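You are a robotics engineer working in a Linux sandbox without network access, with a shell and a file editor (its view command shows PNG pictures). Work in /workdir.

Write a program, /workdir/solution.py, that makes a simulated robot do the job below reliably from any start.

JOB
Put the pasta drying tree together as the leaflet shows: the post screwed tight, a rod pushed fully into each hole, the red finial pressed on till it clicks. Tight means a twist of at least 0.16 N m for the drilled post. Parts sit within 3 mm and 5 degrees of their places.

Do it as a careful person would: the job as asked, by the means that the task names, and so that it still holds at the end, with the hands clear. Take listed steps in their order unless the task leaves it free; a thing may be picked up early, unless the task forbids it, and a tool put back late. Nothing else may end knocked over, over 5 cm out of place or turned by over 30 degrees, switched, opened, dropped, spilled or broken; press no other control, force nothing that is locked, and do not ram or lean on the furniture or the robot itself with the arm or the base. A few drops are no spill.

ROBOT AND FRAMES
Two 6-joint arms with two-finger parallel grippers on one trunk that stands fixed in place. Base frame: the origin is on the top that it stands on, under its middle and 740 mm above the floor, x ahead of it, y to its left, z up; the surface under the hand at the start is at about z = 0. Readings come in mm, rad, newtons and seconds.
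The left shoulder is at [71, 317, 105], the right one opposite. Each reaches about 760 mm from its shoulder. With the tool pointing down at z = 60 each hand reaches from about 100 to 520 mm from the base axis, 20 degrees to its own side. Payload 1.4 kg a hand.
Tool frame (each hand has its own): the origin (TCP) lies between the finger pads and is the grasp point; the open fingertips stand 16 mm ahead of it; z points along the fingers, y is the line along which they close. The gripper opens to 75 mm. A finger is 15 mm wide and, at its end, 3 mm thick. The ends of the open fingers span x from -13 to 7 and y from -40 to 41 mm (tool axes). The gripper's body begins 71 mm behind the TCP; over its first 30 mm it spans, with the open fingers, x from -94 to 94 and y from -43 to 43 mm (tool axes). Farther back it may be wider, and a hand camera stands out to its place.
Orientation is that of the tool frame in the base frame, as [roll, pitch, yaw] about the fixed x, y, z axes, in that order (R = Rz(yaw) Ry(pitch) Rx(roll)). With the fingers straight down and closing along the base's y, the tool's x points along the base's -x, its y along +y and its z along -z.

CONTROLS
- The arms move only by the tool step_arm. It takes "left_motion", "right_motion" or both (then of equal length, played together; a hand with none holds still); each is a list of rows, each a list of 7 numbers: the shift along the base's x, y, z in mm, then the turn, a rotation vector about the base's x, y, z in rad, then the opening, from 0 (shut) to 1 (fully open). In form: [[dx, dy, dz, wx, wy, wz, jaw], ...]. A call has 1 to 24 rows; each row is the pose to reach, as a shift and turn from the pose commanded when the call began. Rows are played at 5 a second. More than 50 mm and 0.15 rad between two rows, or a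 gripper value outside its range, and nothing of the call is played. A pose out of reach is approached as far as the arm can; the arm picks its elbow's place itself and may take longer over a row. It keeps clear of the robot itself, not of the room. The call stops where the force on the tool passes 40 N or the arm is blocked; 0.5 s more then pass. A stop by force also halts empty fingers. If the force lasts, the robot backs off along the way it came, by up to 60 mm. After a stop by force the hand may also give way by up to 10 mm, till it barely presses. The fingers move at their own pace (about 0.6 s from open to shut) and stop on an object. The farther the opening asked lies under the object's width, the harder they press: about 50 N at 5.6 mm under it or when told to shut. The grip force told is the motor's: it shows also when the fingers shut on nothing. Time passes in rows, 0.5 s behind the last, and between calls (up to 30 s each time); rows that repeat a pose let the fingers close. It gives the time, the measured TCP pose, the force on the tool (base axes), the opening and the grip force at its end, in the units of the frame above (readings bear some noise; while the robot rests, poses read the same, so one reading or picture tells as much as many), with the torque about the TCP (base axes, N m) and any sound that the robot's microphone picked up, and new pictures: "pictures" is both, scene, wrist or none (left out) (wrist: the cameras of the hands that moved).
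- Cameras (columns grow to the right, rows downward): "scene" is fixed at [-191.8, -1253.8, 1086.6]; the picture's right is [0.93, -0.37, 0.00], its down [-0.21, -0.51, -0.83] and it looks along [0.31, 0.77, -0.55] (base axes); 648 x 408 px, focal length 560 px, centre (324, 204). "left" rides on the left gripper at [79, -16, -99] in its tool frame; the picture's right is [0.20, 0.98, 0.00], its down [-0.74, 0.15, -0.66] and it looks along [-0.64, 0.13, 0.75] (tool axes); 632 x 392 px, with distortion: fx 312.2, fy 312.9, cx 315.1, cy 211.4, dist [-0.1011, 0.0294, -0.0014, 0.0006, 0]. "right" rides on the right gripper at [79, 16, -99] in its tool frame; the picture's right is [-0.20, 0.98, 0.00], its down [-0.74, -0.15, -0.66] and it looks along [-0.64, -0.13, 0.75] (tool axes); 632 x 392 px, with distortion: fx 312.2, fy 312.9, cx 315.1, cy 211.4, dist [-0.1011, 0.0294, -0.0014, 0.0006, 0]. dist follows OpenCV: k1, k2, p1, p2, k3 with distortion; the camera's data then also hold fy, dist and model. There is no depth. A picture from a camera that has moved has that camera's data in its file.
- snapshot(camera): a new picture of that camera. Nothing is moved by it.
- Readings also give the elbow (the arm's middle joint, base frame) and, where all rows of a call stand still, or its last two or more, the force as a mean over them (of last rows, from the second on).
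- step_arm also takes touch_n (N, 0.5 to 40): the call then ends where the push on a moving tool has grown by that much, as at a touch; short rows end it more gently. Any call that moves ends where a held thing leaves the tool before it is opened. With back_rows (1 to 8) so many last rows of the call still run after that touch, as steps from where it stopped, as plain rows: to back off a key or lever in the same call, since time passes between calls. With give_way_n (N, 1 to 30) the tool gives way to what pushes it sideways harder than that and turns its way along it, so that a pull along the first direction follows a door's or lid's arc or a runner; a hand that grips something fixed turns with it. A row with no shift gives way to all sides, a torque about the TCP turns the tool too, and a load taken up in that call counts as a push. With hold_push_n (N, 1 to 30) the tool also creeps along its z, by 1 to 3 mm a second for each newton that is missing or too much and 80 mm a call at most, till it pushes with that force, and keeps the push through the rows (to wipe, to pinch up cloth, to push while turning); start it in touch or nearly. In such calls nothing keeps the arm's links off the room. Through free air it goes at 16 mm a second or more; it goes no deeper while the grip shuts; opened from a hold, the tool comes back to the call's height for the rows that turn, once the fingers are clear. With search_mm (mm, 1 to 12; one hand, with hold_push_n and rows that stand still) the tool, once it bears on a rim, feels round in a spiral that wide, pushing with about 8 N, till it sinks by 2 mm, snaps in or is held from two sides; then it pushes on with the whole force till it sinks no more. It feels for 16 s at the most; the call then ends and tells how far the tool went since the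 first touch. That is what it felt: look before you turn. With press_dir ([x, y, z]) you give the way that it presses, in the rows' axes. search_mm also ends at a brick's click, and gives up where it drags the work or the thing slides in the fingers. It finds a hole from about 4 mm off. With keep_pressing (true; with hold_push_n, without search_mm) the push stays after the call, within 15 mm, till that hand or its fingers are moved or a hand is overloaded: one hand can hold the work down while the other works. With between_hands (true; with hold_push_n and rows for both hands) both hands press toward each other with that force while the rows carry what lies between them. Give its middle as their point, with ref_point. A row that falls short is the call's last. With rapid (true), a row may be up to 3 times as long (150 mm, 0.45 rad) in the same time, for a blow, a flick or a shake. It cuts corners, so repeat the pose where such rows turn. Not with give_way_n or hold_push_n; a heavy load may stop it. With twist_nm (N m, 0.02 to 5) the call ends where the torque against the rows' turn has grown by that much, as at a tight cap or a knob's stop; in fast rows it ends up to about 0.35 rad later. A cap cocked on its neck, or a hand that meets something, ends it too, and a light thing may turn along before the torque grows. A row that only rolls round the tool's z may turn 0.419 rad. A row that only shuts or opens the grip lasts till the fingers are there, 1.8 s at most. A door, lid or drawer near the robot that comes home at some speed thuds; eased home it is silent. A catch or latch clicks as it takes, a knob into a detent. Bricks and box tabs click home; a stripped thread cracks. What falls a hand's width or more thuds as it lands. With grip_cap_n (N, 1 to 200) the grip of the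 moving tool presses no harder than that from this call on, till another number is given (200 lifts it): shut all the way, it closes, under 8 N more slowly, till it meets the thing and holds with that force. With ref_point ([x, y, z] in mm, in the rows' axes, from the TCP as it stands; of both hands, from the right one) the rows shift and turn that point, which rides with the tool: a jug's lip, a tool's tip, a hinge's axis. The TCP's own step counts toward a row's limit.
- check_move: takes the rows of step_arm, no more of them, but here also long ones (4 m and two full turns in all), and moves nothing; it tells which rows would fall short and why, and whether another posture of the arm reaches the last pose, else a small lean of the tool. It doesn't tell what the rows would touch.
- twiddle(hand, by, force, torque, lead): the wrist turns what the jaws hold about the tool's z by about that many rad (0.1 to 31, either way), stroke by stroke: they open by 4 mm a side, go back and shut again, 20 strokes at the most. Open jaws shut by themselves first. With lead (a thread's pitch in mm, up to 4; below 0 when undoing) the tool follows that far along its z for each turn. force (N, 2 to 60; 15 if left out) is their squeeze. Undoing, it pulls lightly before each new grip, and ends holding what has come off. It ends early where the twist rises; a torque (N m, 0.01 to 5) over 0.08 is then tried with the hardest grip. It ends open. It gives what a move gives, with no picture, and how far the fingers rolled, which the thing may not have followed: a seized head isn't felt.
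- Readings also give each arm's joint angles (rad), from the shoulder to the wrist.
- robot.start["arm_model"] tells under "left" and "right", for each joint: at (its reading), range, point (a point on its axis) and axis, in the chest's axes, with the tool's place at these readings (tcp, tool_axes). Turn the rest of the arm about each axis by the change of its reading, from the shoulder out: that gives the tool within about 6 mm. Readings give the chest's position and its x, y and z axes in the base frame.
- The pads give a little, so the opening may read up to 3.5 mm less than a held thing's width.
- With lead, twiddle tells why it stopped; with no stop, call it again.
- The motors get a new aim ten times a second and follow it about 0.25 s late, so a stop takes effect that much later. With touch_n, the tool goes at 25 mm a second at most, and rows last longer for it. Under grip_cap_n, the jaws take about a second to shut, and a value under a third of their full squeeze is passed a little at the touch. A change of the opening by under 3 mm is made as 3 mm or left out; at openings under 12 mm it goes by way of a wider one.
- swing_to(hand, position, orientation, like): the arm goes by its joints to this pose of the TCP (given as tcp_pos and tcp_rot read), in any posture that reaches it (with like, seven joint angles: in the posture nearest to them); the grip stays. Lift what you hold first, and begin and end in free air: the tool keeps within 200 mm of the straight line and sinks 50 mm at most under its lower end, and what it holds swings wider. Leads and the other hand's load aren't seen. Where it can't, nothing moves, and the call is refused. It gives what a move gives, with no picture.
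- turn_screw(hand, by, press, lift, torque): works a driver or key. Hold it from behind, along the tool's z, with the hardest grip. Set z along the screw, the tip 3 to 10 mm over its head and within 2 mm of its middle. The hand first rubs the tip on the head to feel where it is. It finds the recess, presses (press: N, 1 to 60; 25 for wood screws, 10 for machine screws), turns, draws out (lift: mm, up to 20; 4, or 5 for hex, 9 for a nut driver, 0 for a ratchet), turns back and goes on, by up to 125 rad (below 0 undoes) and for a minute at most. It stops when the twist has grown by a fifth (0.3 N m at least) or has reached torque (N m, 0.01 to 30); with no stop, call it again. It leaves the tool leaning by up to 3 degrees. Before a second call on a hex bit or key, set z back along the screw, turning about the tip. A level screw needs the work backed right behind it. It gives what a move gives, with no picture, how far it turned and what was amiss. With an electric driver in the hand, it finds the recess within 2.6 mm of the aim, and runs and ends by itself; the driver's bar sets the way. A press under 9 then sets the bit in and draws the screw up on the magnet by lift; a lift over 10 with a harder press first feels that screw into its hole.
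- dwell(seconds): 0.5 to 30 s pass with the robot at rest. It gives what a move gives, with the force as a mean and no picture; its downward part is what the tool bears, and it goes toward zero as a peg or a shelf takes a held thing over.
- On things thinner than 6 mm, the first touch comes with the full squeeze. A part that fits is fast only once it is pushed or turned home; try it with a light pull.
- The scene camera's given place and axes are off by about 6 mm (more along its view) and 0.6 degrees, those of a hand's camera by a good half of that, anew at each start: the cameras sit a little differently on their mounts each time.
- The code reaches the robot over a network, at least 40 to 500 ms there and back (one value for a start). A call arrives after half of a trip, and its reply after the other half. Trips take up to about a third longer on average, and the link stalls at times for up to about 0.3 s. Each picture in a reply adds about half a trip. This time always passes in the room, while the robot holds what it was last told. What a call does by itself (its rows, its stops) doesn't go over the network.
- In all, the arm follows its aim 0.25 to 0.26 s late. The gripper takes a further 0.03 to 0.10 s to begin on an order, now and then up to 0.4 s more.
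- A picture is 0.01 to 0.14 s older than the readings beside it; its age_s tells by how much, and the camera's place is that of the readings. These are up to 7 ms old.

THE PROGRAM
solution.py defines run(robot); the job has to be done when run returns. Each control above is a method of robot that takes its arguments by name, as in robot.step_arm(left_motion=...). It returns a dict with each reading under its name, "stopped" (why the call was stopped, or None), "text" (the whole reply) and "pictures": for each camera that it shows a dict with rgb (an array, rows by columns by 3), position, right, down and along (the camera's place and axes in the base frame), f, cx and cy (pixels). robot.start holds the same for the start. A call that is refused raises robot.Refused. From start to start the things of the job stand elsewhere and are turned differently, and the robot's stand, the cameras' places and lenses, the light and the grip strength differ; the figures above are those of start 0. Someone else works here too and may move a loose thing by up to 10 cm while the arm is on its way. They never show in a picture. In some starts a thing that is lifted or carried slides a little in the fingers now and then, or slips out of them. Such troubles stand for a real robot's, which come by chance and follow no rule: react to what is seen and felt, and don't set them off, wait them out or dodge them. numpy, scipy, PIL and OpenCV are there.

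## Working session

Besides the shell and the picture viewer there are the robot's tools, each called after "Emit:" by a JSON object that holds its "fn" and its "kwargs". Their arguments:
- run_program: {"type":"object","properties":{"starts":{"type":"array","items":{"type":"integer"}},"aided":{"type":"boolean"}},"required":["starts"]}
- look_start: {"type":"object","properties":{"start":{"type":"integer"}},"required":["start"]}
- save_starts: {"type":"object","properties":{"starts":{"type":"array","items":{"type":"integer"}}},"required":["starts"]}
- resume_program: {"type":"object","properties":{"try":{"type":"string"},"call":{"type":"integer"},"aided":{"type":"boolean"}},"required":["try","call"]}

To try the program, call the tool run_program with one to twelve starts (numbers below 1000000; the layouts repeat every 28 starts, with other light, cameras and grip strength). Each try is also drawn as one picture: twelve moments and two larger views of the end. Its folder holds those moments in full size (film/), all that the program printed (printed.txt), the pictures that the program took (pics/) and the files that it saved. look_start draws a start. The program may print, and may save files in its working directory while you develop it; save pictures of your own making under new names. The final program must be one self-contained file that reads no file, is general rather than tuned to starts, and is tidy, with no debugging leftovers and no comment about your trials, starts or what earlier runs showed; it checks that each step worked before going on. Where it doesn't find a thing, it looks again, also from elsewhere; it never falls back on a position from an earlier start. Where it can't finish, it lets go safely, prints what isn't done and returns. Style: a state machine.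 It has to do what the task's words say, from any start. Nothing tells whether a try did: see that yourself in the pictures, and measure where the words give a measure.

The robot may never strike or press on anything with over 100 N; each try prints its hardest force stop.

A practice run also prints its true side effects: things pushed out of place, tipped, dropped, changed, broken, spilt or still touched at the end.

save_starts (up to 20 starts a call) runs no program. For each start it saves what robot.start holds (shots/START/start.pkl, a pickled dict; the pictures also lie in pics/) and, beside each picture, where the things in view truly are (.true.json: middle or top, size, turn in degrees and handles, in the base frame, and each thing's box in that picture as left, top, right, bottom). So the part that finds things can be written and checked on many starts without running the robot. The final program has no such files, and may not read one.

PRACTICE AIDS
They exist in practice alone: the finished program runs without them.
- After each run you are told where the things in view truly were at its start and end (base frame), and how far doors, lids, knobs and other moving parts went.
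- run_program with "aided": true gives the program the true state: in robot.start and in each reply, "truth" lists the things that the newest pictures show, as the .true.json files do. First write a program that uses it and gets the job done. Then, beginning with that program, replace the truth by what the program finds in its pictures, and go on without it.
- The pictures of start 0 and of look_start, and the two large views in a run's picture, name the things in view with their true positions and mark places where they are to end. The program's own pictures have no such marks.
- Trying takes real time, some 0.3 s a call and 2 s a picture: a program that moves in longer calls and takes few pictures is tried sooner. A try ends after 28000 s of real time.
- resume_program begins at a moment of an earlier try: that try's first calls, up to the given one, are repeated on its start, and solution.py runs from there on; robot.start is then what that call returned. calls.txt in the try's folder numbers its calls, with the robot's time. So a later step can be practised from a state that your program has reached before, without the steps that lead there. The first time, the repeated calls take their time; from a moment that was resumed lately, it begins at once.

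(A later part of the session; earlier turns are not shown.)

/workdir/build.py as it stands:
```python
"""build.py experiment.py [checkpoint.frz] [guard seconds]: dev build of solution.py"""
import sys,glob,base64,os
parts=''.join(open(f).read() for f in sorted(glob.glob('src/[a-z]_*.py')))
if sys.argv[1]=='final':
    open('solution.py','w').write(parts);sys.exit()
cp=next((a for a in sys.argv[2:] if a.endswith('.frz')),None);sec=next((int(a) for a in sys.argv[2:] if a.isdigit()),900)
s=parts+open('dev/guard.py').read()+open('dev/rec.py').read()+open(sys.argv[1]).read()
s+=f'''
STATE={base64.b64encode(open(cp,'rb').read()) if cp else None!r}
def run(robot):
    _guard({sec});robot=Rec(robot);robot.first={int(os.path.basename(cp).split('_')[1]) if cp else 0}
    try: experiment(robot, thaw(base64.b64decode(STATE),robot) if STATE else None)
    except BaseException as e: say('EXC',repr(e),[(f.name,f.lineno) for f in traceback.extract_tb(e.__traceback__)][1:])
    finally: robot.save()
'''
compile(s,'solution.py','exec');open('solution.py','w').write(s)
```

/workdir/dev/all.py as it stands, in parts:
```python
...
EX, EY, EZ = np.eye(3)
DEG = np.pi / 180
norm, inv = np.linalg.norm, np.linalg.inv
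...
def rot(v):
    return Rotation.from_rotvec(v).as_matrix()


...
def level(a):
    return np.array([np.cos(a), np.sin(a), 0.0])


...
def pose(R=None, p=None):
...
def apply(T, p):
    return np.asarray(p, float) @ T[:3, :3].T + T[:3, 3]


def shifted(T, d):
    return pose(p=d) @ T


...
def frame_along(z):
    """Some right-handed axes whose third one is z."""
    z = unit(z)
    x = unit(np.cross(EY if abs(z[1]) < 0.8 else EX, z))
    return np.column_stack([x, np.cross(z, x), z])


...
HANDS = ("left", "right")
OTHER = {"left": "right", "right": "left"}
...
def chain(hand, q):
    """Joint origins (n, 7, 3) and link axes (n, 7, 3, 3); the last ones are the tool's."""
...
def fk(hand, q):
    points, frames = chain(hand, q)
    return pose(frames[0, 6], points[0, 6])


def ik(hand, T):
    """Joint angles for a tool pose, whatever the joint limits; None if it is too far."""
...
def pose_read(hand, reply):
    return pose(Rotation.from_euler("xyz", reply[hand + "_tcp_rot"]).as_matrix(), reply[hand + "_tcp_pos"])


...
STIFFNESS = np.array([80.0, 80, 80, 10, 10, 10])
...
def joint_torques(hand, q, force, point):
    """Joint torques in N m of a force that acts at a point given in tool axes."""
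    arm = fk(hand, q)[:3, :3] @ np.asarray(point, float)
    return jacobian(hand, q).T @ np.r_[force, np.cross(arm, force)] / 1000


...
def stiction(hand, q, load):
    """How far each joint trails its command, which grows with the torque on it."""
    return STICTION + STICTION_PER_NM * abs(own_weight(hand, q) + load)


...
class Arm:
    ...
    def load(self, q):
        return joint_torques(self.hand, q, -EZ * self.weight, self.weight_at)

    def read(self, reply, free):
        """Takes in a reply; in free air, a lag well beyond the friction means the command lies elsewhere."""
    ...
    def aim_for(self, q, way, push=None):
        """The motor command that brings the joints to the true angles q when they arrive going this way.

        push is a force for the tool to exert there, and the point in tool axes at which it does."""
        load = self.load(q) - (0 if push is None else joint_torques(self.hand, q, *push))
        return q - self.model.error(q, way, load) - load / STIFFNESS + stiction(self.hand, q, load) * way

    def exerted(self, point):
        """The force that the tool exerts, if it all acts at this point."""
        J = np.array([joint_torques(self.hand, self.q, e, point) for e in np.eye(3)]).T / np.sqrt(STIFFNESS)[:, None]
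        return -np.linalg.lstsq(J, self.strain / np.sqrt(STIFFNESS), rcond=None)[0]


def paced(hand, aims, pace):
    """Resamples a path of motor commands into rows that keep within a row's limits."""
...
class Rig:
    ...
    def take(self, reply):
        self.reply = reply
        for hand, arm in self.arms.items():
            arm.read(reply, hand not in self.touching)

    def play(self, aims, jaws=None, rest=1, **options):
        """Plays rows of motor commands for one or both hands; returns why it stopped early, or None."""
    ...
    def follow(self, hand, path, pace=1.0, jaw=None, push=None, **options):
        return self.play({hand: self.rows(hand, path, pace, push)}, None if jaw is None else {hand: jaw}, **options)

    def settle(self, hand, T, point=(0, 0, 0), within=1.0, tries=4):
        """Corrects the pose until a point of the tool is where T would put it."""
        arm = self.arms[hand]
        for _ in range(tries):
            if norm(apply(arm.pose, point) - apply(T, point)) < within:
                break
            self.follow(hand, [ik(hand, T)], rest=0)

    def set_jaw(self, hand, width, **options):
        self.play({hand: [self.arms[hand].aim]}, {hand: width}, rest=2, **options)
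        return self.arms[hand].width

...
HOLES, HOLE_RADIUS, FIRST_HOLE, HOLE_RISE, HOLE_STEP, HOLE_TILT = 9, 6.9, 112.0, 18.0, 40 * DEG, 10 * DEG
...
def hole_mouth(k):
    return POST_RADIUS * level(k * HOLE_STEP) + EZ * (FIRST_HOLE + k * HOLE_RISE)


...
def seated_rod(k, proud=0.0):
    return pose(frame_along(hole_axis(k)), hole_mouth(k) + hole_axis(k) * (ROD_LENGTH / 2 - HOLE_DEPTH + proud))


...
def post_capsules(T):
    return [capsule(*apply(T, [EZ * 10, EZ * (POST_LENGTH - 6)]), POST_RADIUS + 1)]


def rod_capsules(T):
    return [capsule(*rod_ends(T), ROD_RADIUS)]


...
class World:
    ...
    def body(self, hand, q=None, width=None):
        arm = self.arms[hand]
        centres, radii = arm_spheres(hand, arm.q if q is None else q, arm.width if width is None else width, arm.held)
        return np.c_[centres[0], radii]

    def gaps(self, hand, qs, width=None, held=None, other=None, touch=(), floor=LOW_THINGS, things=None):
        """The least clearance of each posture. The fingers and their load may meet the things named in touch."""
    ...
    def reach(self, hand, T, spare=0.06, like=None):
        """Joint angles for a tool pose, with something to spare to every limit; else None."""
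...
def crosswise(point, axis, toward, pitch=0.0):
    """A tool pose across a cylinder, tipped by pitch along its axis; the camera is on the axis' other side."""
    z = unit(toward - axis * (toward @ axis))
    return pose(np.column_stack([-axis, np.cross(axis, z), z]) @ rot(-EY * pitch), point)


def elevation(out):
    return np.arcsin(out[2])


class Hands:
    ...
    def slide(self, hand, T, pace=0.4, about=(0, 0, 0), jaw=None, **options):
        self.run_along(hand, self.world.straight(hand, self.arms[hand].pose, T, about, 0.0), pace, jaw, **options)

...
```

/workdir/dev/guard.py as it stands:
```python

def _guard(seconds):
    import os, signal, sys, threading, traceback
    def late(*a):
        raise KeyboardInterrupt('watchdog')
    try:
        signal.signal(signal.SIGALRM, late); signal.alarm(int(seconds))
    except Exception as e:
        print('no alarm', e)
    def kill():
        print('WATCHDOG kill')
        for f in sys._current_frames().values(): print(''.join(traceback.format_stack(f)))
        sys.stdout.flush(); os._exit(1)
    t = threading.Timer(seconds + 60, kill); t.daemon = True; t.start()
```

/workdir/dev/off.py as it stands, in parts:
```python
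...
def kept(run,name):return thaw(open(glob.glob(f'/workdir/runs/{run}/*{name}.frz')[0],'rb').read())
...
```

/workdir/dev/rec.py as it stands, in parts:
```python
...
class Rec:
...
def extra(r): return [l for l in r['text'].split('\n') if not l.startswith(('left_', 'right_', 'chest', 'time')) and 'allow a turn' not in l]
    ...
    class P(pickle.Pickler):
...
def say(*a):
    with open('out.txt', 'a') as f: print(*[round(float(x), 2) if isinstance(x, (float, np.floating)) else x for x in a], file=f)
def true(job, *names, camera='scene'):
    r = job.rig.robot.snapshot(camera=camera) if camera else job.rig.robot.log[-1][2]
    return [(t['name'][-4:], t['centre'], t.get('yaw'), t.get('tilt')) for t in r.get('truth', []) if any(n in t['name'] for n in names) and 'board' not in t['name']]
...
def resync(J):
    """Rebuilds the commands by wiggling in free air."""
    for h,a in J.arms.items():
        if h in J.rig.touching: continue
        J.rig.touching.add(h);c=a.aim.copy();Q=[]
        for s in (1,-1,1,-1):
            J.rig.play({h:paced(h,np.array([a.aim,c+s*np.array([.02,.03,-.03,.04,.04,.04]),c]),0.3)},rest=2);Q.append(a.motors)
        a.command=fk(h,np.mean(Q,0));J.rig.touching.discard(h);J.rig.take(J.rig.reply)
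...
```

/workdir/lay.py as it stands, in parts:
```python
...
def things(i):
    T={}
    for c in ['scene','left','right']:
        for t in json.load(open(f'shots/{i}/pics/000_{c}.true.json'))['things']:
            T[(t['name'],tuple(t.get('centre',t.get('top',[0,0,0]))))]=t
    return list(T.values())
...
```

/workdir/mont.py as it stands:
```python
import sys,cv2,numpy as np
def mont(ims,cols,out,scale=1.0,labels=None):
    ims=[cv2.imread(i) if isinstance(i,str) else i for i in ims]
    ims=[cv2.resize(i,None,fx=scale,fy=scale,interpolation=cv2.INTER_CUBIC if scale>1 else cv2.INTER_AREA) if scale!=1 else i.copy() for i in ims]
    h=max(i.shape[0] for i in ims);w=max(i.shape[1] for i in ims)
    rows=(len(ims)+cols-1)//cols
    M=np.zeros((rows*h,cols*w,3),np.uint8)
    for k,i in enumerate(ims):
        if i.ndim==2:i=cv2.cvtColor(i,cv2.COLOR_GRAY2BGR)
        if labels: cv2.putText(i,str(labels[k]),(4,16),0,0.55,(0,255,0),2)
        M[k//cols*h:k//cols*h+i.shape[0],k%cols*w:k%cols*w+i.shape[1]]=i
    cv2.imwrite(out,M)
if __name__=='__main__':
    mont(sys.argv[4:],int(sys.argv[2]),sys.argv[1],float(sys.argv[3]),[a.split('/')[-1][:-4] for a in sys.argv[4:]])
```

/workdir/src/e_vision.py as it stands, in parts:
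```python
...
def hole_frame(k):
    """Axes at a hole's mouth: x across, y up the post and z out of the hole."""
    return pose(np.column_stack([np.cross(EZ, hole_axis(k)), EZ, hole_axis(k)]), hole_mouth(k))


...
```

```bash
cd /workdir && ./o
```

```text
== runs/022_start3
plain 7 a [ 0.7 1 -0 ] [-3 4.7 -1.2] b [-0.1 0.5 0.2] in 0.26 [-0.1 -0.2 -5.7] [] ([(post [296 241 168] -76 0)] ( rod [320 341 246] -104 78) 3.2)
cone 7 a [-0.5 0.9 -1.2] [ 4.1 -11.7 -2.7] b [-0.4 0.5 0.3] in 1.44 [-0.3 0 -5.7] [] ([(post [296 241 168] -76 0)] ( rod [321 340 245] -105 78) 3.9)
cone 7 a [ 0.1 0.5 -1.7] [ 7.5 -10.8 -4.8] b [0.2 0.5 0.3] in 1.93 [-4.5 -0.1 -7.1] [] ([(post [295 241 168] -76 0)] ( rod [320 339 245] -104 78) 4.9)
twist 7 a [-0 0.6 -1.2] [ 1.9 5.5 -14 ] b [0 0.8 0.2] in 1.44 [ 2.6 -1.2 -5.1] [] ([(post [295 241 168] -76 0)] ( rod [320 339 245] -104 78) 4.9)
plain 12 a [ 0.6 0.8 -1.1] [-2.7 2.1 -0.5] b [0 0.1 0.4] in 1.49 [ -0.8 0.1 -10.5] [] ([(post [295 241 168] -76 0)] ( rod [320 339 245] -104 78) 4.9)
cone 12 a [-0.1 -0.5 -2.1] [ 14.8 -10.9 0.5] b [0.5 0.3 0.6] in 2.68 [ -2.7 0.1 -11 ] [] ([(post [295 241 168] -76 0)] ( rod [320 339 244] -105 77) 4.9)
plain 15 a [-0.1 -0.6 -2.2] [12.5 -6.1 3.9] b [0.5 0.2 0.4] in 2.69 [ -2 0.3 -13.7] [] ([(post [295 241 168] -76 0)] ( rod [320 338 244] -105 77) 5.8)
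plain 17 a [-0.6 -0.6 -4.7] [ 10 -13 5.1] b [0.7 0.6 0.5] in 5.19 [ 1.6 0.2 -13.8] [] ([(post [295 241 168] -76 0)] ( rod [320 336 245] -105 78) 7.8)
plain 18 a [-1.1 -0.2 -9.4] [ 9.4 -27.6 4.3] b [1 0.1 1.2] in 10.65 [ 0.8 0.3 -14.6] [] ([(post [295 242 168] -75 0)] ( rod [319 331 245] -106 78) 13.8)
plain 19 a [ -0.8 0.3 -19.9] [ 9 -55.8 2.9] b [2.1 1 2 ] in 21.94 [ -5.5 0.3 -16.8] [] ([(post [294 243 169] -75 1)] ( rod [316 321 245] -107 78) 25)
plain 20 a [ -0.2 0.4 -26.7] [ 6.9 -30.7 3.3] b [0.8 0.1 2.8] in 29.44 [ -5.2 0.2 -18.4] [] ([(post [295 243 168] -75 0)] ( rod [314 315 245] -105 77) 31.5)
plain 20 a [ 0.5 0.7 -26.9] [3.2 7.7 3.5] b [-0.7 -0 3.2] in 30.07 [ -2.4 0.1 -18.8] [] ([(post [296 243 168] -74 0)] ( rod [314 315 245] -104 77) 31.8)
plain 20 a [ 0.5 0.7 -26.7] [3.1 8.5 3.5] b [-0.7 -0.3 3.3] in 29.95 [ -3.8 0.1 -19.4] [] ([(post [296 243 168] -74 0)] ( rod [314 315 245] -104 77) 31.8)
plain 8 a [ -0.2 -0.7 -28.4] [9.1 0.8 5 ] b [-0.2 0.7 1.5] in 29.93 [-0.9 0.2 -7.3] [] ([(post [296 242 168] -74 0)] ( rod [313 313 245] -104 78) 33)
plain 0 a [ 0.5 -0.4 -28 ] [8.5 5.2 3.4] b [1.2 1.4 1.6] in 29.61 [-1.3 0.1 -0.6] [] ([(post [296 242 168] -74 0)] ( rod [313 313 245] -104 78) 33)
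([(post [297 242 168] -74 0)] ( rod [314 314 245] -104 77) 32)
MARK 424 pushed
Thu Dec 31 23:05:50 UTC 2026
```

```bash
cd /workdir
cat > dev/e8.py <<'E'
def experiment(robot, J):
    rig,W,A=J.rig,J.world,J.arms;h='left';o='right';a=A[h];b=A[o];k=6
    HF=(J.post@hole_frame(k))[:3,:3];axis=HF[:,2]
    rig.set_jaw(o,0);rig.set_jaw(h,0)
    qa,qb=a.q.copy(),b.q.copy();Ta,Tb=a.pose.copy(),b.pose.copy();tip=apply(J.grip,-EZ*85)
    def go(F,**opt):
        R={h:a.aim_for(qa,np.zeros(6),(-axis*F,tip)),o:b.aim_for(qb,np.zeros(6),(axis*F*.85,[0,0,0]))};n=max(3,len(paced(h,np.array([a.aim,R[h]]),.6)))
        why=rig.play({x:np.linspace(A[x].aim,R[x],n+1)[1:] for x in R},rest=4,**opt)
        say(list(opt),F,'a',(a.pose-Ta)[:3,3]@HF,'b',(b.pose-Tb)[:3,3]@HF,a.exerted(tip)@HF,rig.reply['left_force'],norm((fk(h,R[h])-pose_read(h,rig.reply))[:3,3]),extra(rig.reply)[1:]);return why
    for opt in ({},{'rapid':True},{'give_way_n':30},{'touch_n':40}):
        for F in (19,20,21,22,23,24,26,28,30,33):
            if go(F,**opt):break
        go(0)
    say(true(J,'post'))
E
python3 build.py dev/e8.py runs/022_start3/cp_424_pushed.frz 400
```

```text
(no output)
```

Emit:
{"fn": "resume_program", "kwargs": {"try": "022_start3", "call": 424, "aided": true}}

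```text
start 3: the program ran to its end; ended at 788 s after 40 calls; force stops 0; side effects: pt post is still touched; pt arm is still touched; picture: runs/023_start3/film.png
truly, at the start (base frame, mm): pasta tree foot middle [363.0, 230.0, 20.0], turned 2.0 degrees; beech rod middle [311.0, 414.0, 24.0], turned 0.0 degrees; beech rod middle [451.0, 445.0, 14.0], turned 92.0 degrees; beech rod middle [311.0, 504.0, 24.0], turned 0.0 degrees; beech rod middle [311.0, 549.0, 24.0], turned 0.0 degrees; beech rod middle [311.0, 594.0, 24.0], turned 0.0 degrees; beech rod middle [323.0, -93.0, 24.0], turned 2.0 degrees; beech rod middle [324.0, -138.0, 24.0], turned 2.0 degrees; beech rod middle [326.0, -183.0, 24.0], turned 2.0 degrees; beech rod middle [327.0, -228.0, 24.0], turned 2.0 degrees; drilled post middle [364.0, -25.0, 35.0], turned -88.0 degrees; red finial middle [578.0, 444.0, 18.0], turned -135.0 degrees; right rod board middle [364.0, -121.0, 18.0], turned -88.0 degrees; yellow t-shirt middle [598.0, 199.0, 32.0], its own corners (two of the hem, then the upper outer ends) [[519.0, 195.0, 1.0], [591.0, 203.0, 1.0], [647.0, 101.0, 1.0], [543.0, 276.0, 1.0]], the middle of its top edge [682.0, 177.0, 5.0], 21% lying open; left rod board middle [351.0, 514.0, 12.0], turned -90.0 degrees; pasta tree leaflet middle [665.0, -150.0, 133.0], turned -96.0 degrees
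truly, at the end (base frame, mm): pasta tree foot middle [295.0, 242.0, 20.0], turned -90.0 degrees; beech rod middle [312.0, 413.0, 24.0], turned 0.0 degrees; beech rod middle [450.0, 444.0, 14.0], turned 92.0 degrees; beech rod middle [315.0, 313.0, 245.0], turned -106.0 degrees; beech rod middle [311.0, 548.0, 24.0], turned 0.0 degrees; beech rod middle [311.0, 593.0, 24.0], turned 0.0 degrees; beech rod middle [323.0, -100.0, 24.0], turned 2.0 degrees; beech rod middle [324.0, -145.0, 24.0], turned 2.0 degrees; beech rod middle [326.0, -190.0, 24.0], turned 2.0 degrees; beech rod middle [327.0, -235.0, 24.0], turned 2.0 degrees; drilled post middle [295.0, 241.0, 168.0], turned -75.0 degrees; red finial middle [578.0, 444.0, 18.0], turned -135.0 degrees; left rod board middle [351.0, 513.0, 12.0], turned -90.0 degrees; yellow t-shirt middle [598.0, 199.0, 32.0], its own corners (two of the hem, then the upper outer ends) [[519.0, 195.0, 1.0], [591.0, 203.0, 1.0], [647.0, 101.0, 1.0], [543.0, 276.0, 1.0]], the middle of its top edge [682.0, 177.0, 5.0], 21% lying open; right rod board middle [364.0, -128.0, 18.0], turned -88.0 degrees
```

```bash
cd /workdir && ./o | cut -c1-200
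```

```text
== runs/023_start3
[] 19 a [1.2 1.4 0.2] b [0.4 0 0.3] [ -5.6 0 -18.4] [6.5 11 0.3] 71.78 []
[] 20 a [1 1.2 0.3] b [ 0.3 -0 0.3] [ -5.5 0 -19.3] [6.5 12.8 1.4] 75.63 []
[] 21 a [ 0.6 0.9 -0.1] b [ 0.2 -0 0.3] [ -2.9 -0 -19.3] [6 17.6 0.4] 78.89 []
[] 22 a [0.7 0.4 0.3] b [ 0.2 -0.1 0.3] [ -4 0.1 -20.6] [6.5 10.5 0] 82.93 []
[] 23 a [0.6 0.3 0 ] b [ 0.1 -0.1 0.2] [ -2.9 0 -21.1] [5.6 17.9 -0.3] 86.45 []
[] 24 a [0.4 0.3 0.1] b [-0 -0.1 0.2] [ -2.6 -0.2 -21.9] [6.6 21.4 0.2] 90.33 []
[] 26 a [ 0.5 -0.2 0.3] b [-0 -0.1 0.2] [ -2.9 -0.1 -23.8] [6.7 18.6 1.6] 97.85 []
[] 28 a [ 0.5 -0.7 0.2] b [ 0 -0.1 0.1] [ -2.9 -0 -25.6] [6.6 17.8 1.7] 105.16 []
[] 30 a [-0.3 -1 0.1] b [ 2.1 -0.1 0.3] [-0 0 0.] [2.6 -2.4 0.3] 121.51 [stopped in row 5 (left hand): the arm was blocked; the commanded pose is now the measured one]
[] 0 a [ 0.1 -1 -0.1] b [ 1 -0.1 0.1] [-0.1 0 0.1] [3.7 -1.1 0] 1.83 []
[rapid] 19 a [-1.4 0.3 -0.9] b [-0.1 -0.2 0.2] [ 6.1 -0.4 -14.3] [1.8 21.7 0.7] 70.62 []
[rapid] 20 a [-1.9 -0.3 -0.8] b [-0.4 -0.1 0.2] [ 7.5 -0.3 -14.8] [2.2 17.6 0.9] 74.61 []
[rapid] 21 a [-2.5 0.5 -0.7] b [-1.3 -0 0.1] [ 11.7 -0.4 -14.3] [2 17.5 0.2] 78.57 []
[rapid] 22 a [-3 1 -0.9] b [-1.6 0.3 0.1] [ 14.9 -0.6 -14.1] [3.4 16.7 0.7] 82.1 []
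[rapid] 23 a [-3.3 0.8 -0.7] b [-1.6 0.3 0.1] [ 16.2 -0.6 -14.6] [3.8 17.4 0.3] 85.91 []
[rapid] 24 a [-3.3 0.9 -0.9] b [-1.7 0.3 0.1] [ 16.6 -0.6 -15.4] [5 22.7 0.2] 89.5 []
[rapid] 26 a [-3.3 0.6 -1 ] b [-1.8 -0.1 0.1] [ 16.7 -0.6 -17.1] [4.8 22.6 1.3] 96.99 []
[rapid] 28 a [-4.2 0.4 -1.6] b [-0.7 0.4 -0 ] [ 0 -0 0.] [1.9 -1.5 -0.6] 113 [stopped in row 5 (left hand): the arm was blocked; the commanded pose is now the measured one]
[] 0 a [-0.9 -0.6 -1.3] b [ 2.1 -0.1 0.2] [1.5 0 0.5] [4.4 -0.5 0] 1.77 []
[give_way_n] 19 a [-1.6 -0.1 -0.8] b [-0.1 -0.6 0.2] [ 9.1 -0.1 -13.4] [3 14.5 -0.7] 71.13 []
[give_way_n] 20 a [-2.5 -0.3 -0.5] b [-0.2 -0.5 0.2] [ 13.2 -0.2 -13 ] [2.8 15.1 -0.7] 74.9 []
[give_way_n] 21 a [-2.3 0.2 -0.6] b [-0.6 0 0.3] [ 12.9 -0.2 -13.9] [3.2 16.1 -0.3] 78.48 []
[give_way_n] 22 a [-2.2 0.2 -0.9] b [-0.6 0.1 0.3] [ 12.6 -0.3 -14.9] [2.3 18.4 0] 81.88 []
[give_way_n] 23 a [-2.7 0.8 -1.1] b [-1.3 -0.1 0.2] [ 14.7 -0.7 -15 ] [4.2 21.1 2.1] 85.56 []
[give_way_n] 24 a [-2.9 0.4 -1 ] b [-1.3 -0.1 0.1] [ 15.2 -0.5 -15.8] [4.5 21.5 0.1] 89.37 []
[give_way_n] 26 a [-3.1 0.4 -1.2] b [-1.4 -0.4 0.2] [ 17.4 -0.7 -16.8] [3.5 27.2 2.2] 96.48 []
[give_way_n] 28 a [-4 0.2 -1.4] b [-0.8 0.6 0.2] [0 0 0.] [2.1 -1.6 -0.2] 113.44 [stopped in row 5 (left hand): the arm was blocked; the commanded pose is now the measured one]
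[] 0 a [-1.4 -0.1 -1.9] b [2.3 0.3 0.5] [ 0.9 -0 0.3] [4.5 0.3 0.9] 1.76 []
[touch_n] 19 a [-1.4 0.9 -1.4] b [-0.4 -0.5 0.3] [ 7.5 -0.5 -13.8] [1.2 20.6 0] 70.14 []
[touch_n] 20 a [-2.5 0.7 -1.4] b [-0.7 -0.5 0.2] [ 12 -0.7 -13.1] [0.9 19.7 0] 74.12 []
[touch_n] 21 a [-2.5 0.5 -1.2] b [-0.8 -0.2 0.2] [ 12.4 -0.7 -14 ] [2 18.6 -0.8] 77.96 []
[touch_n] 22 a [-2.9 1.1 -1.3] b [-1.2 -0.1 0.1] [ 14.3 -0.9 -14.2] [1.7 22.1 0.1] 81.62 []
[touch_n] 23 a [-3 1.1 -1.4] b [-1.3 -0.1 0.1] [ 15.9 -0.9 -14.6] [3.9 24.9 -1] 85.29 []
[touch_n] 24 a [-3.5 0.8 -1.3] b [-1.3 -0.1 0.1] [ 18.5 -1 -14.6] [4.6 20 -1.2] 89.14 []
[touch_n] 26 a [-3.7 0.9 -1.2] b [-1.4 -0.1 0.1] [ 20.2 -1 -15.9] [4.6 24.4 -1.3] 96.65 []
[touch_n] 28 a [-4.6 0.4 -2 ] b [-1 0.7 -0.1] [0 0 0.] [2.3 -1.6 -0.2] 112.72 [stopped in row 5 (left hand): the arm was blocked; the commanded pose is now the measured one]
[] 0 a [-1.2 0 -0.9] b [ 2.4 -0 0.3] [4.2 0.1 1.8] [4.9 -0.3 0.8] 1.89 []
[(post [295 241 168] -75 0)]
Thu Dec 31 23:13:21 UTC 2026
```

```bash
cd /workdir
cat > dev/e8.py <<'E'
def experiment(robot, J):
    rig,W,A=J.rig,J.world,J.arms;h='left';o='right';a=A[h];b=A[o];k=6
    HF=(J.post@hole_frame(k))[:3,:3];axis=HF[:,2];c=b.pose[:3,3].copy();tip=apply(J.grip,-EZ*85);rig.touching.clear();rig.take(rig.reply)
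    def shake(x,q,amps,rep):
        m=A[x];aim=m.aim_for(q,np.zeros(6));band=stiction(x,q,m.load(q))*[1,1,-1,1,-1,1]
        rig.play({x:np.vstack([paced(x,np.array([m.aim,aim]),.5)]+[aim+s*band for s in amps for _ in range(rep)]+[aim])},rest=1)
    J.slide(o,b.pose@pose(p=-EZ*70));q0=b.q.copy();T0=b.pose.copy();R=np.random.default_rng(0)
    for name,f in (('follow',lambda q:rig.follow(o,[q],.2,rest=2)),('shake1',lambda q:shake(o,q,[2.4,-2,1.7,-1.45,1.2,-1,.8,-.6],1)),('shake2',lambda q:shake(o,q,[1.7,-1.35,1.1,-.9,.7],2))):
        E=[];P=[]
        for i in range(6):
            T=shifted(T0,R.normal(0,2.5,3));q=ik(o,T);f(q);E.append(b.q-q);P.append((b.pose-T)[:3,3])
        say(name,np.mean(E,0)*1000,np.std(E,0)*1000,np.mean(P,0),np.std(P,0))
    for up,p,yaw,deep in ((45,0.1,0,20),(0,-.4,0,0),(15,0,-.7,0)):
        H=crosswise(c+W.up*up,W.up,rot(EZ*yaw)@axis,p)@pose(p=EZ*deep)
        J.slide(o,H@pose(p=-EZ*60));J.slide(o,H);rig.settle(o,H);rig.touching|={h,o};rig.set_jaw(o,0);rig.set_jaw(h,0)
        qa,qb=a.q.copy(),b.q.copy();Ta,Tb=a.pose.copy(),b.pose.copy();at=apply(inv(Tb),c)
        def go(F):
            R={h:a.aim_for(qa,np.zeros(6),(-axis*F*.9,tip)),o:b.aim_for(qb,np.zeros(6),(axis*F,at))};n=max(3,*(len(paced(x,np.array([A[x].aim,R[x]]),.6)) for x in R))
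            why=rig.play({x:np.linspace(A[x].aim,R[x],n+1)[1:] for x in R},rest=4)
            say((up,p,yaw),F,'b',(b.pose-Tb)[:3,3]@HF,rig.reply['right_force'],(fk(o,R[o])-pose_read(o,rig.reply))[:3,3].round(),((R[o]-b.motors)*1000).round(),true(J,'post'),why);return why
        for F in (12,15,18,21,24,27):
            if go(F):break
        go(0);rig.set_jaw(h,40);rig.set_jaw(o,75);rig.touching.clear();rig.take(rig.reply);J.slide(o,b.pose@pose(p=-EZ*70))
E
python3 build.py dev/e8.py runs/022_start3/cp_424_pushed.frz 400
```

```text
(no output)
```

Emit:
{"fn": "resume_program", "kwargs": {"try": "022_start3", "call": 424, "aided": true}}

```text
start 3: the program ran to its end; ended at 848 s after 90 calls; force stops 1, the hardest at 40 N; side effects: none; picture: runs/024_start3/film.png
truly, at the start (base frame, mm): pasta tree foot middle [363.0, 230.0, 20.0], turned 2.0 degrees; beech rod middle [311.0, 414.0, 24.0], turned 0.0 degrees; beech rod middle [451.0, 445.0, 14.0], turned 92.0 degrees; beech rod middle [311.0, 504.0, 24.0], turned 0.0 degrees; beech rod middle [311.0, 549.0, 24.0], turned 0.0 degrees; beech rod middle [311.0, 594.0, 24.0], turned 0.0 degrees; beech rod middle [323.0, -93.0, 24.0], turned 2.0 degrees; beech rod middle [324.0, -138.0, 24.0], turned 2.0 degrees; beech rod middle [326.0, -183.0, 24.0], turned 2.0 degrees; beech rod middle [327.0, -228.0, 24.0], turned 2.0 degrees; drilled post middle [364.0, -25.0, 35.0], turned -88.0 degrees; red finial middle [578.0, 444.0, 18.0], turned -135.0 degrees; right rod board middle [364.0, -121.0, 18.0], turned -88.0 degrees; yellow t-shirt middle [598.0, 199.0, 32.0], its own corners (two of the hem, then the upper outer ends) [[519.0, 195.0, 1.0], [591.0, 203.0, 1.0], [647.0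, 101.0, 1.0], [543.0, 276.0, 1.0]], the middle of its top edge [682.0, 177.0, 5.0], 21% lying open; left rod board middle [351.0, 514.0, 12.0], turned -90.0 degrees; pasta tree leaflet middle [665.0, -150.0, 133.0], turned -96.0 degrees
truly, at the end (base frame, mm): pasta tree foot middle [293.0, 240.0, 20.0], turned -89.0 degrees; beech rod middle [312.0, 413.0, 24.0], turned 0.0 degrees; beech rod middle [450.0, 444.0, 14.0], turned 92.0 degrees; beech rod middle [310.0, 313.0, 244.0], turned -103.0 degrees; beech rod middle [311.0, 548.0, 24.0], turned 0.0 degrees; beech rod middle [311.0, 593.0, 24.0], turned 0.0 degrees; beech rod middle [323.0, -100.0, 24.0], turned 2.0 degrees; beech rod middle [324.0, -145.0, 24.0], turned 2.0 degrees; beech rod middle [326.0, -190.0, 24.0], turned 2.0 degrees; beech rod middle [327.0, -235.0, 24.0], turned 2.0 degrees; drilled post middle [293.0, 240.0, 168.0], turned -74.0 degrees; red finial middle [578.0, 444.0, 18.0], turned -135.0 degrees; left rod board middle [351.0, 513.0, 12.0], turned -90.0 degrees; yellow t-shirt middle [598.0, 199.0, 32.0], its own corners (two of the hem, then the upper outer ends) [[519.0, 195.0, 1.0], [591.0, 203.0, 1.0], [647.0, 101.0, 1.0], [543.0, 276.0, 1.0]], the middle of its top edge [682.0, 177.0, 5.0], 21% lying open; right rod board middle [364.0, -128.0, 18.0], turned -88.0 degrees
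```

```bash
cd /workdir && ./o | cut -c1-200
```

```text
== runs/024_start3
follow [ 2.2 -2.4 3 -0.1 -2.5 -1.1] [2.5 1.8 3 5.8 1.7 2.4] [-0.9 -0.3 -0.2] [1.1 0.5 2.6]
shake1 [ 5.4 -0.5 0.9 0.8 -1.1 -4.7] [2.3 1.2 1.5 3.8 1.8 1.7] [-2.3 0.8 -0.3] [0.9 0.4 1.2]
shake2 [ 4.3 -3.9 2.5 3.5 -2.9 -3 ] [2.4 1.8 2.4 2.7 3.6 0.9] [-1.9 -0.1 -0.1] [0.7 0.5 1.2]
(45 0.1 0) 12 b [ 0.3 -0.2 0.2] [-1.1 -9.2 -0.5] [-4 6 15.] [ 10 20 -15 -80 -3 4.] [(post [295 242 168] -75 0)] None
(45 0.1 0) 15 b [-0 0.2 0.3] [-2.6 -13.7 -0.4] [-6 7 19.] [ 14 25 -19 -97 -4 5.] [(post [295 242 168] -75 0)] None
(45 0.1 0) 18 b [ 0 -0.5 0.9] [-3.5 -13.4 -1.3] [-7 8 22.] [ 16 27 -24 -112 -5 4.] [(post [295 242 168] -75 0)] None
(45 0.1 0) 21 b [ 0 -0.3 0.9] [-4.1 -17.1 -2] [-8 9 26.] [ 19 32 -28 -128 -6 4.] [(post [295 242 168] -75 0)] None
(45 0.1 0) 24 b [0.1 0.8 2.1] [-4.2 -19.4 -1.9] [-10 9 28.] [ 22 33 -32 -135 -7 5.] [(post [295 241 169] -75 1)] None
(45 0.1 0) 27 b [0.9 1.5 3.1] [-4.5 -21.6 -2.1] [-11 9 31.] [ 23 34 -37 -140 -9 5.] [(post [295 240 169] -75 2)] None
(45 0.1 0) 0 b [2.3 3.5 2.6] [0.8 3.3 -0.8] [ 1 -2 -3.] [-2 -9 -0 37 -3 -0.] [(post [295 240 169] -75 2)] None
(0 -0.4 0) 12 b [-1.6 -1.2 -0.4] [-1.9 -11 0.3] [-0 22 32.] [ 12 20 -15 -164 10 6.] [(post [294 236 168] -74 0)] None
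(0 -0.4 0) 15 b [-1.8 -1.1 -0.4] [-1.8 -9.2 3.9] [-1 26 40.] [ 15 26 -20 -204 11 6.] [(post [294 236 168] -74 0)] None
(0 -0.4 0) 18 b [-1.9 -1.4 -0.6] [-5.1 -17 -2.1] [-2 30 48.] [ 18 30 -23 -246 13 7.] [(post [294 236 168] -74 0)] None
(0 -0.4 0) 21 b [-2.1 -1.3 -0.6] [-4.6 -18 0.5] [-2 34 56.] [ 21 35 -24 -289 16 8.] [(post [294 236 168] -74 0)] None
(0 -0.4 0) 24 b [-2.2 -1.8 -0.7] [-3.6 -19.3 2.3] [-3 37 65.] [ 24 40 -29 -329 18 9.] [(post [294 236 168] -74 0)] None
(0 -0.4 0) 27 b [0.9 0.1 0.2] [0.1 -0.4 -0.7] [-4 43 75.] [ 27 49 -34 -384 20 1.] [(post [294 236 168] -74 0)] stopped in row 7 (right hand): the arm was blocked; the commanded pose is now the measure
(0 -0.4 0) 0 b [-0.2 0.1 0.3] [-0.1 -0.8 1.3] [-0 -0 0.] [ 0 -1 0 2 -1 3.] [(post [294 236 168] -74 0)] None
(15 0 -0.7) 12 b [-4.2 0.5 0.5] [-5.8 -22.9 -1.2] [-24 26 11.] [ 18 19 -14 -67 120 49.] [(post [294 242 169] -74 1)] None
(15 0 -0.7) 15 b [-6.5 0.9 1.6] [-6.1 -24.8 -2.1] [-32 31 14.] [ 28 23 -13 -90 141 59.] [(post [295 242 169] -73 1)] None
(15 0 -0.7) 18 b [-7.5 1.5 2 ] [-7 -28.8 -1.3] [-39 36 17.] [ 33 28 -14 -109 170 70.] [(post [296 242 170] -73 2)] None
(15 0 -0.7) 21 b [-6.6 1.6 1.3] [-0.1 -1.6 0] [-49 46 21.] [ 37 36 -16 -141 229 78.] [(post [297 241 170] -74 2)] stopped in row 4 (right hand): the force on the tool passed its limit at 40 N (the rea
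(15 0 -0.7) 0 b [-1.4 1.1 1.5] [0.5 1.2 0.5] [-1 -1 -1.] [ 2 -3 7 -1 -9 12.] [(post [293 242 169] -74 1)] None
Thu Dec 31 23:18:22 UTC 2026
```

```bash
cd /workdir
cat lay.py; cat > dev/t12.py <<'E'
exec(open('dev/off.py').read())
from lay import *
J=kept('008_start3','surveyed');W=J.world;W.up=EZ;W.base=np.zeros(3);W.clutter=np.zeros((0,4))
for a in J.arms.values():a.model.offset[:]=0;a.weight=0
def strength(h,q,d,at):
    dq=joint_torques(h,q,d,at)/STIFFNESS;T=fk(h,q);P,F=chain(h,q+np.outer(np.arange(2,42,2.),dq))
    ok=(norm(P[:,6]-80*F[:,6,:,2]-apply(T,-80*EZ),axis=1)<55)&np.array([W.reach(h,pose(f,p),0.03) is not None for f,p in zip(F[:,6],P[:,6])])
    return 2*int(np.cumprod(ok).sum())
none=np.zeros((0,4))
feet=[(250,200),(320,230),(390,245),(260,-110),(390,-75),(330,-125)]
for c in feet:
  c=np.r_[c,24.]
  for h in HANDS:
    o=OTHER[h];out=[]
    for k in (0,4,8):
      best={}
      for psi in np.arange(-180,180,10)*DEG:
        P=pose(rot(EZ*(psi-k*HOLE_STEP)),c);W.things={'post':post_capsules(P),'rods':sum([rod_capsules(P@seated_rod(j)) for j in range(k)],[])};ax=level(psi);hc=apply(P,hole_mouth(k)*EZ)
        Hs=[]
        for yaw in np.arange(-70,71,14)*DEG:
          for up,p in ((0,.15),(15,0),(20,-.2),(20,-.35)):
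            H=crosswise(hc+EZ*min(up,268-hole_mouth(k)[2]),EZ,level(psi+yaw),p)@pose(p=EZ*10);q=W.reach(o,H,.1)
            if q is not None and W.gaps(o,q,width=60,held=(),other=none,touch=['post'])[0]>6:Hs.append((strength(o,q,ax,apply(inv(H),hc)),round(yaw/DEG),p,q))
        if not Hs:continue
        Hs.sort(key=lambda x:-x[0])
        for p in (-.15,.2):
          for s in (-1,1):
            d=np.array([s*np.cos(p),0,-s*np.sin(p)]);g=pose(frame_along(d))
            for phi in np.arange(0,360,15)*DEG:
              Ts=[P@seated_rod(k,x)@pose(rot(EZ*phi))@inv(g) for x in (50,0)];qs=[W.reach(h,T,.1) for T in Ts]
              if any(q is None for q in qs):continue
              if W.gaps(h,np.array(qs),width=20,held=(),other=W.body(o,Hs[0][3],50)).min()<8:continue
              f=min(strength(h,q,-ax,np.zeros(3)) for q in qs);cap=max(min(.86*f,1.15*Hs[0][0]),min(1.15*f,.86*Hs[0][0]))
              best[p]=max(best.get(p,(0,)),(round(cap),f,Hs[0][0],round(psi/DEG),s,round(elevation(Ts[0][:3,2])/DEG),*Hs[0][1:3]))
      out.append((k,*best.values()))
    print(c[:2],h,*out,flush=True)
E
OMP_NUM_THREADS=1 timeout 560 python3 dev/t12.py | tr -d ','
```

```text
import pickle,json
S=[pickle.load(open(f'shots/{i}/start.pkl','rb')) for i in range(28)]
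def things(i):
    T={}
    for c in ['scene','left','right']:
        for t in json.load(open(f'shots/{i}/pics/000_{c}.true.json'))['things']:
            T[(t['name'],tuple(t.get('centre',t.get('top',[0,0,0]))))]=t
    return list(T.values())
if __name__=='__main__':
  for i in range(28):
    T=things(i)
    print(i,'L',[int(v) for v in S[i]['left_tcp_pos']],'R',[int(v) for v in S[i]['right_tcp_pos']],S[i]['right_tcp_rot'][2],'cam',S[i]['pictures']['scene']['position'].astype(int),S[i]['pictures']['scene']['f'],'rods',sum(t['name']=='beech rod' for t in T))
    print('    ',' | '.join(f"{t['name'].split()[-1]} {[int(v) for v in t.get('centre',t.get('top',[]))]} {t.get('yaw',0):.0f}" for t in T if t['name']!='beech rod' and t.get('centre',[0,0,-1])[2]>0 and abs(t['centre'][1])<800))
    print('     odd rods',[(t['centre'],t['yaw'],t['foot_top_z']) for t in T if t['name']=='beech rod' and t['foot_top_z']!=[17,31]])
[250. 200.] left (0 (23 28 20 30 -1 -15 -14 -0.2) (14 22 12 -10 -1 -29 28 -0.2)) (4 (30 26 40 80 -1 -30 -14 0.15) (5 4 12 -10 -1 -29 42 -0.2)) (8 (14 12 40 50 -1 -15 -28 0))
[250. 200.] right (0 (21 18 36 -80 1 0 28 -0.2) (18 16 36 -80 -1 0 28 -0.2)) (4 (14 22 12 -130 1 -15 70 -0.2) (14 12 40 -30 -1 -44 -28 0)) (8 (14 12 40 -40 -1 -44 -14 -0.2) (17 20 18 -130 1 -15 70 -0.35))
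[320. 230.] left (0 (21 26 18 100 -1 -30 0 -0.2) (19 22 22 90 1 -29 28 -0.2)) (4 (28 26 32 90 -1 -15 0 0.15) (25 22 40 80 1 -15 0 0.15)) (8 (25 22 40 70 -1 0 0 -0.2) (25 22 36 80 -1 -15 14 -0.2))
[320. 230.] right (0 (21 18 26 -90 1 0 42 -0.2) (18 16 26 -90 -1 0 42 -0.2)) (4 (12 10 40 -40 -1 -44 -14 0.15) (12 10 40 -40 -1 -44 -14 0.15)) (8 (12 10 40 -50 -1 -44 0 -0.35))
[390. 245.] left (0 (21 18 24 70 -1 0 28 -0.2) (21 20 24 70 -1 -15 28 -0.2)) (4 (25 22 40 70 -1 -15 -14 0.15) (23 20 32 80 -1 0 0 0.15)) (8 (21 18 40 70 1 0 14 -0.2) (23 20 40 70 -1 -15 14 -0.2))
[390. 245.] right (0 (16 14 22 -90 -1 0 42 -0.2) (18 16 22 -90 1 0 42 -0.2)) (4 (9 8 40 -50 -1 -44 0 -0.2)) (8 (9 8 10 120 1 15 -70 -0.35))
[ 260. -110.] left (0 (22 22 26 120 1 -29 -56 -0.2) (21 18 40 90 -1 0 -14 -0.2)) (4 (25 22 40 90 1 0 -28 0.15) (23 20 40 90 -1 0 -28 0.15)) (8 (23 20 40 90 1 0 -28 0) (23 20 40 90 -1 0 -28 0))
[ 260. -110.] right (0 (21 18 26 -100 1 -29 -14 -0.2) (22 26 22 -80 -1 -30 -28 -0.2)) (4 (25 22 40 -70 -1 -44 -42 0.15) (30 26 40 -80 -1 -44 -28 0.15)) (8 (23 20 40 -60 -1 -58 42 0.15) (28 24 36 -80 -1 -44 -14 -0.2))
[390. -75.] left (0 (19 18 22 100 1 0 -28 -0.2) (19 18 22 100 -1 0 -28 -0.2)) (4 (22 22 26 110 1 -15 -28 0.15) (21 18 26 100 -1 0 -28 0.15)) (8 (21 18 26 100 1 0 -28 0) (21 18 26 100 -1 0 -28 0))
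[390. -75.] right (0 (21 18 24 -20 -1 0 14 -0.2) (21 20 24 -80 -1 0 -28 -0.2)) (4 (21 18 40 -70 -1 -44 -28 0.15) (18 16 40 -70 -1 -44 -28 0.15)) (8 (21 18 30 -80 -1 -44 -14 -0.2) (18 16 36 -70 1 -44 -14 -0.2))
[ 330. -125.] left (0 (21 18 38 -20 -1 -15 14 -0.2) (18 16 38 80 -1 0 -14 -0.2)) (4 (23 20 38 100 1 -15 -28 0.15) (21 18 40 90 -1 0 -28 0.15)) (8 (21 18 38 90 1 0 -28 0) (21 18 38 90 -1 0 -28 0))
[ 330. -125.] right (0 (21 18 24 -90 1 -29 -14 -0.2) (21 24 24 -90 -1 -30 -14 -0.2)) (4 (23 20 40 -70 -1 -44 -42 0.15) (28 24 38 -90 -1 -44 -14 0.15)) (8 (26 24 30 -90 -1 -44 -14 -0.2) (23 20 36 -70 1 -44 -14 -0.2))
```

```bash
cd /workdir && python3 - <<'E'
s=open('dev/t12.py').read()
s=s.replace("for p in (-.15,.2):\n          for s in (-1,1):","for p in (-45,30,45,60,80,-135):\n          for s in (1,):")
s=s.replace("d=np.array([s*np.cos(p),0,-s*np.sin(p)]);g=pose(frame_along(d))","d=np.array([np.cos(p*DEG),0,np.sin(p*DEG)]);g=pose(frame_along(d),d*{45:15,60:30,80:32}.get(p,0))")
s=s.replace("for p in (-45,30,45,60,80,-135)","for p in (30,45,60,80)")
s=s.replace("(round(cap),f,Hs[0][0],round(psi/DEG),s,round(elevation(Ts[0][:3,2])/DEG),*Hs[0][1:3])","(round(cap),round(psi/DEG),round(elevation(Ts[0][:3,2])/DEG))").replace("out.append((k,*best.values()))","out.append('| k%d '%k+' '.join('%d:%d@%d/%d'%(p,*b) for p,b in sorted(best.items())))")
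s=s.replace("for c in feet:","feet+=[(380,120),(450,0)]\nfor c in feet[int(sys.argv[1])::2]:")
open('dev/t13.py','w').write(s)
E
(OMP_NUM_THREADS=1 timeout 560 python3 dev/t13.py 0 > /tmp/a0 & OMP_NUM_THREADS=1 timeout 560 python3 dev/t13.py 1 > /tmp/a1; wait); cat /tmp/a0 /tmp/a1
python3 - <<'E'
from lay import *
for i in range(28):
    T={t['name']:t for t in things(i)};f=lambda n:[int(v) for v in T[n]['centre'][:2]] if n in T else None
    print(i,f('pasta tree foot'),f('left rod board'),f('right rod board'),f('yellow t-shirt'),end=' ; ')
print(T['left rod board']['size'],T['right rod board']['size'])
E
```

```text
[250. 200.] left | k0  | k4  | k8 
[250. 200.] right | k0  | k4  | k8 
[390. 245.] left | k0  | k4  | k8 
[390. 245.] right | k0  | k4  | k8 
[390. -75.] left | k0  | k4  | k8 
[390. -75.] right | k0  | k4  | k8 
[380. 120.] left | k0  | k4  | k8 
[380. 120.] right | k0  | k4  | k8 
[320. 230.] left | k0  | k4  | k8 
[320. 230.] right | k0  | k4  | k8 
[ 260. -110.] left | k0  | k4  | k8 
[ 260. -110.] right | k0  | k4  | k8 
[ 330. -125.] left | k0  | k4  | k8 
[ 330. -125.] right | k0  | k4  | k8 
[450.   0.] left | k0  | k4  | k8 
[450.   0.] right | k0  | k4  | k8 
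0 [354, 248] [400, 528] [348, -124] None ; 1 [341, 202] [438, 520] [390, -125] None ; 2 [280, -91] [378, 248] [315, -374] [548, -51] ; 3 [363, 230] [351, 514] [364, -121] [598, 199] ; 4 [262, -96] [385, 262] [326, -379] [548, -51] ; 5 [366, 237] [349, 510] [370, -126] None ; 6 [320, -89] [346, 294] [340, -375] [548, -51] ; 7 [269, -92] [340, 255] [340, -375] [548, -51] ; 8 [263, -108] [340, 255] [340, -375] [548, -51] ; 9 [299, 198] [384, 503] [342, -125] None ; 10 [391, 211] [390, 505] [346, -124] None ; 11 [361, 192] [403, 512] [365, -123] None ; 12 [250, 204] [309, 540] [292, -117] [498, 199] ; 13 [325, -129] [395, 247] [390, -425] [598, -101] ; 14 [262, 214] [290, 505] [289, -126] [498, 199] ; 15 [315, 227] [457, 499] [390, -125] None ; 16 [302, -85] [311, 240] [338, -367] [548, -51] ; 17 [317, 214] [450, 502] [365, -127] None ; 18 [307, 210] [323, 498] [293, -116] None ; 19 [334, 206] [344, 459] [319, -173] [548, 149] ; 20 [364, -129] [404, 233] [390, -425] [598, -101] ; 21 [356, 192] [347, 520] [326, -125] None ; 22 [336, -71] [401, 320] [372, -323] [598, -1] ; 23 [316, 214] [377, 530] [365, -118] [598, 199] ; 24 [321, 245] [385, 553] [388, -125] None ; 25 [334, 225] [437, 522] [346, -121] None ; 26 [368, 217] [402, 506] [391, -133] None ; 27 [332, -91] [356, 250] [298, -375] [548, -51] ; [260.0, 330.0, 24.0] [260.0, 330.0, 35.0]
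```

```bash
cd /workdir && sed -i 's/g=pose(frame_along(d),d\*/g=pose(frame_along(-d),d*/' dev/t13.py; (OMP_NUM_THREADS=1 timeout 560 python3 dev/t13.py 0 > /tmp/a0 & OMP_NUM_THREADS=1 timeout 560 python3 dev/t13.py 1 > /tmp/a1; wait); cat /tmp/a0 /tmp/a1
```

```text
[250. 200.] left | k0 30:25@90/-26 45:7@100/-30 | k4 30:7@90/-26 | k8 
[250. 200.] right | k0 30:25@-90/0 45:30@-80/0 60:34@-90/0 80:34@-70/3 | k4 30:25@-120/0 45:30@-110/0 60:32@-70/7 80:34@-70/9 | k8 30:23@-120/0 45:33@-100/-11 60:34@-80/21 80:34@-70/10
[390. 245.] left | k0 30:21@90/-26 45:21@90/-21 60:14@110/-14 | k4 30:28@80/-26 45:24@90/-21 60:15@110/-14 | k8 30:22@80/-26 45:16@100/-21 60:12@140/7
[390. 245.] right | k0 30:21@-110/0 45:21@-110/0 60:21@-80/7 80:24@-90/7 | k4 30:16@-80/-26 45:21@-90/-11 60:24@-90/14 80:24@-90/10 | k8 30:16@-80/-26 45:23@-90/-11 60:24@-90/21 80:24@-90/10
[390. -75.] left | k0 30:23@90/0 45:25@80/0 60:28@90/0 80:31@90/3 | k4 30:24@120/0 45:29@90/11 60:30@110/14 80:31@90/5 | k8 30:23@120/0 45:26@100/-11 60:30@100/21 80:31@90/9
[390. -75.] right | k0 30:22@-90/0 45:25@-90/0 60:26@-80/-21 | k4 30:28@-80/-26 45:32@-80/-21 60:34@-80/-21 80:18@-120/7 | k8 30:26@-80/-26 45:28@-70/-21 60:30@-90/-21 80:18@-120/10
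[380. 120.] left | k0 30:23@100/-13 45:25@90/-21 60:25@90/-21 | k4 30:30@80/0 45:33@80/-21 60:32@90/-21 80:18@130/0 | k8 30:26@80/13 45:28@90/-21 60:23@100/-21 80:16@140/10
[380. 120.] right | k0 30:21@-80/0 45:26@-90/0 60:28@-80/0 80:31@-90/3 | k4 30:21@-90/-26 45:26@-110/-11 60:30@-100/7 80:30@-90/9 | k8 30:21@-80/-26 45:29@-110/-11 60:30@-100/7 80:31@-90/7
[320. 230.] left | k0 30:25@90/-26 45:24@90/-21 60:15@120/-21 | k4 30:32@80/-26 45:21@110/-21 | k8 30:24@90/-26
[320. 230.] right | k0 30:23@-110/0 45:24@-100/0 60:28@-100/0 80:30@-90/7 | k4 30:21@-120/0 45:24@-100/-11 60:28@-80/14 80:31@-80/10 | k8 30:21@-120/0 45:26@-100/-11 60:28@-80/21 80:31@-80/10
[ 260. -110.] left | k0 30:25@70/0 45:32@80/-11 60:34@90/-14 80:34@90/0 | k4 30:32@100/0 45:34@110/0 60:34@110/0 80:34@110/10 | k8 30:32@100/0 45:34@110/0 60:34@110/21 80:34@110/10
[ 260. -110.] right | k0 30:30@-100/-57 45:30@-100/-21 60:26@-100/-21 | k4 30:34@-60/-26 45:34@-80/-21 | k8 30:31@-80/-26 45:14@-90/-21
[ 330. -125.] left | k0 30:25@100/0 45:28@110/0 60:34@100/0 80:34@100/0 | k4 30:28@100/0 45:33@110/0 60:34@110/14 80:34@110/10 | k8 30:28@100/0 45:32@110/-11 60:34@100/14 80:34@100/10
[ 330. -125.] right | k0 30:28@-90/-26 45:28@-90/-21 60:28@-90/-21 | k4 30:34@-80/-26 45:34@-70/-21 60:32@-100/-21 | k8 30:29@-80/-26 45:29@-80/-21 60:19@-110/-14
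[450.   0.] left | k0 30:19@80/0 45:21@100/0 60:23@90/0 80:21@100/3 | k4 30:21@120/0 45:23@110/11 60:26@80/7 80:23@110/9 | k8 30:21@80/13 45:23@70/11 60:24@90/7 80:21@100/5
[450.   0.] right | k0 30:19@-80/0 45:21@-70/0 60:23@-90/0 80:21@-100/3 | k4 30:21@-80/-26 45:23@-80/-11 60:24@-80/7 80:18@-100/5 | k8 30:21@-80/-26 45:22@-80/-11 60:23@-70/-14 80:21@-100/5
```

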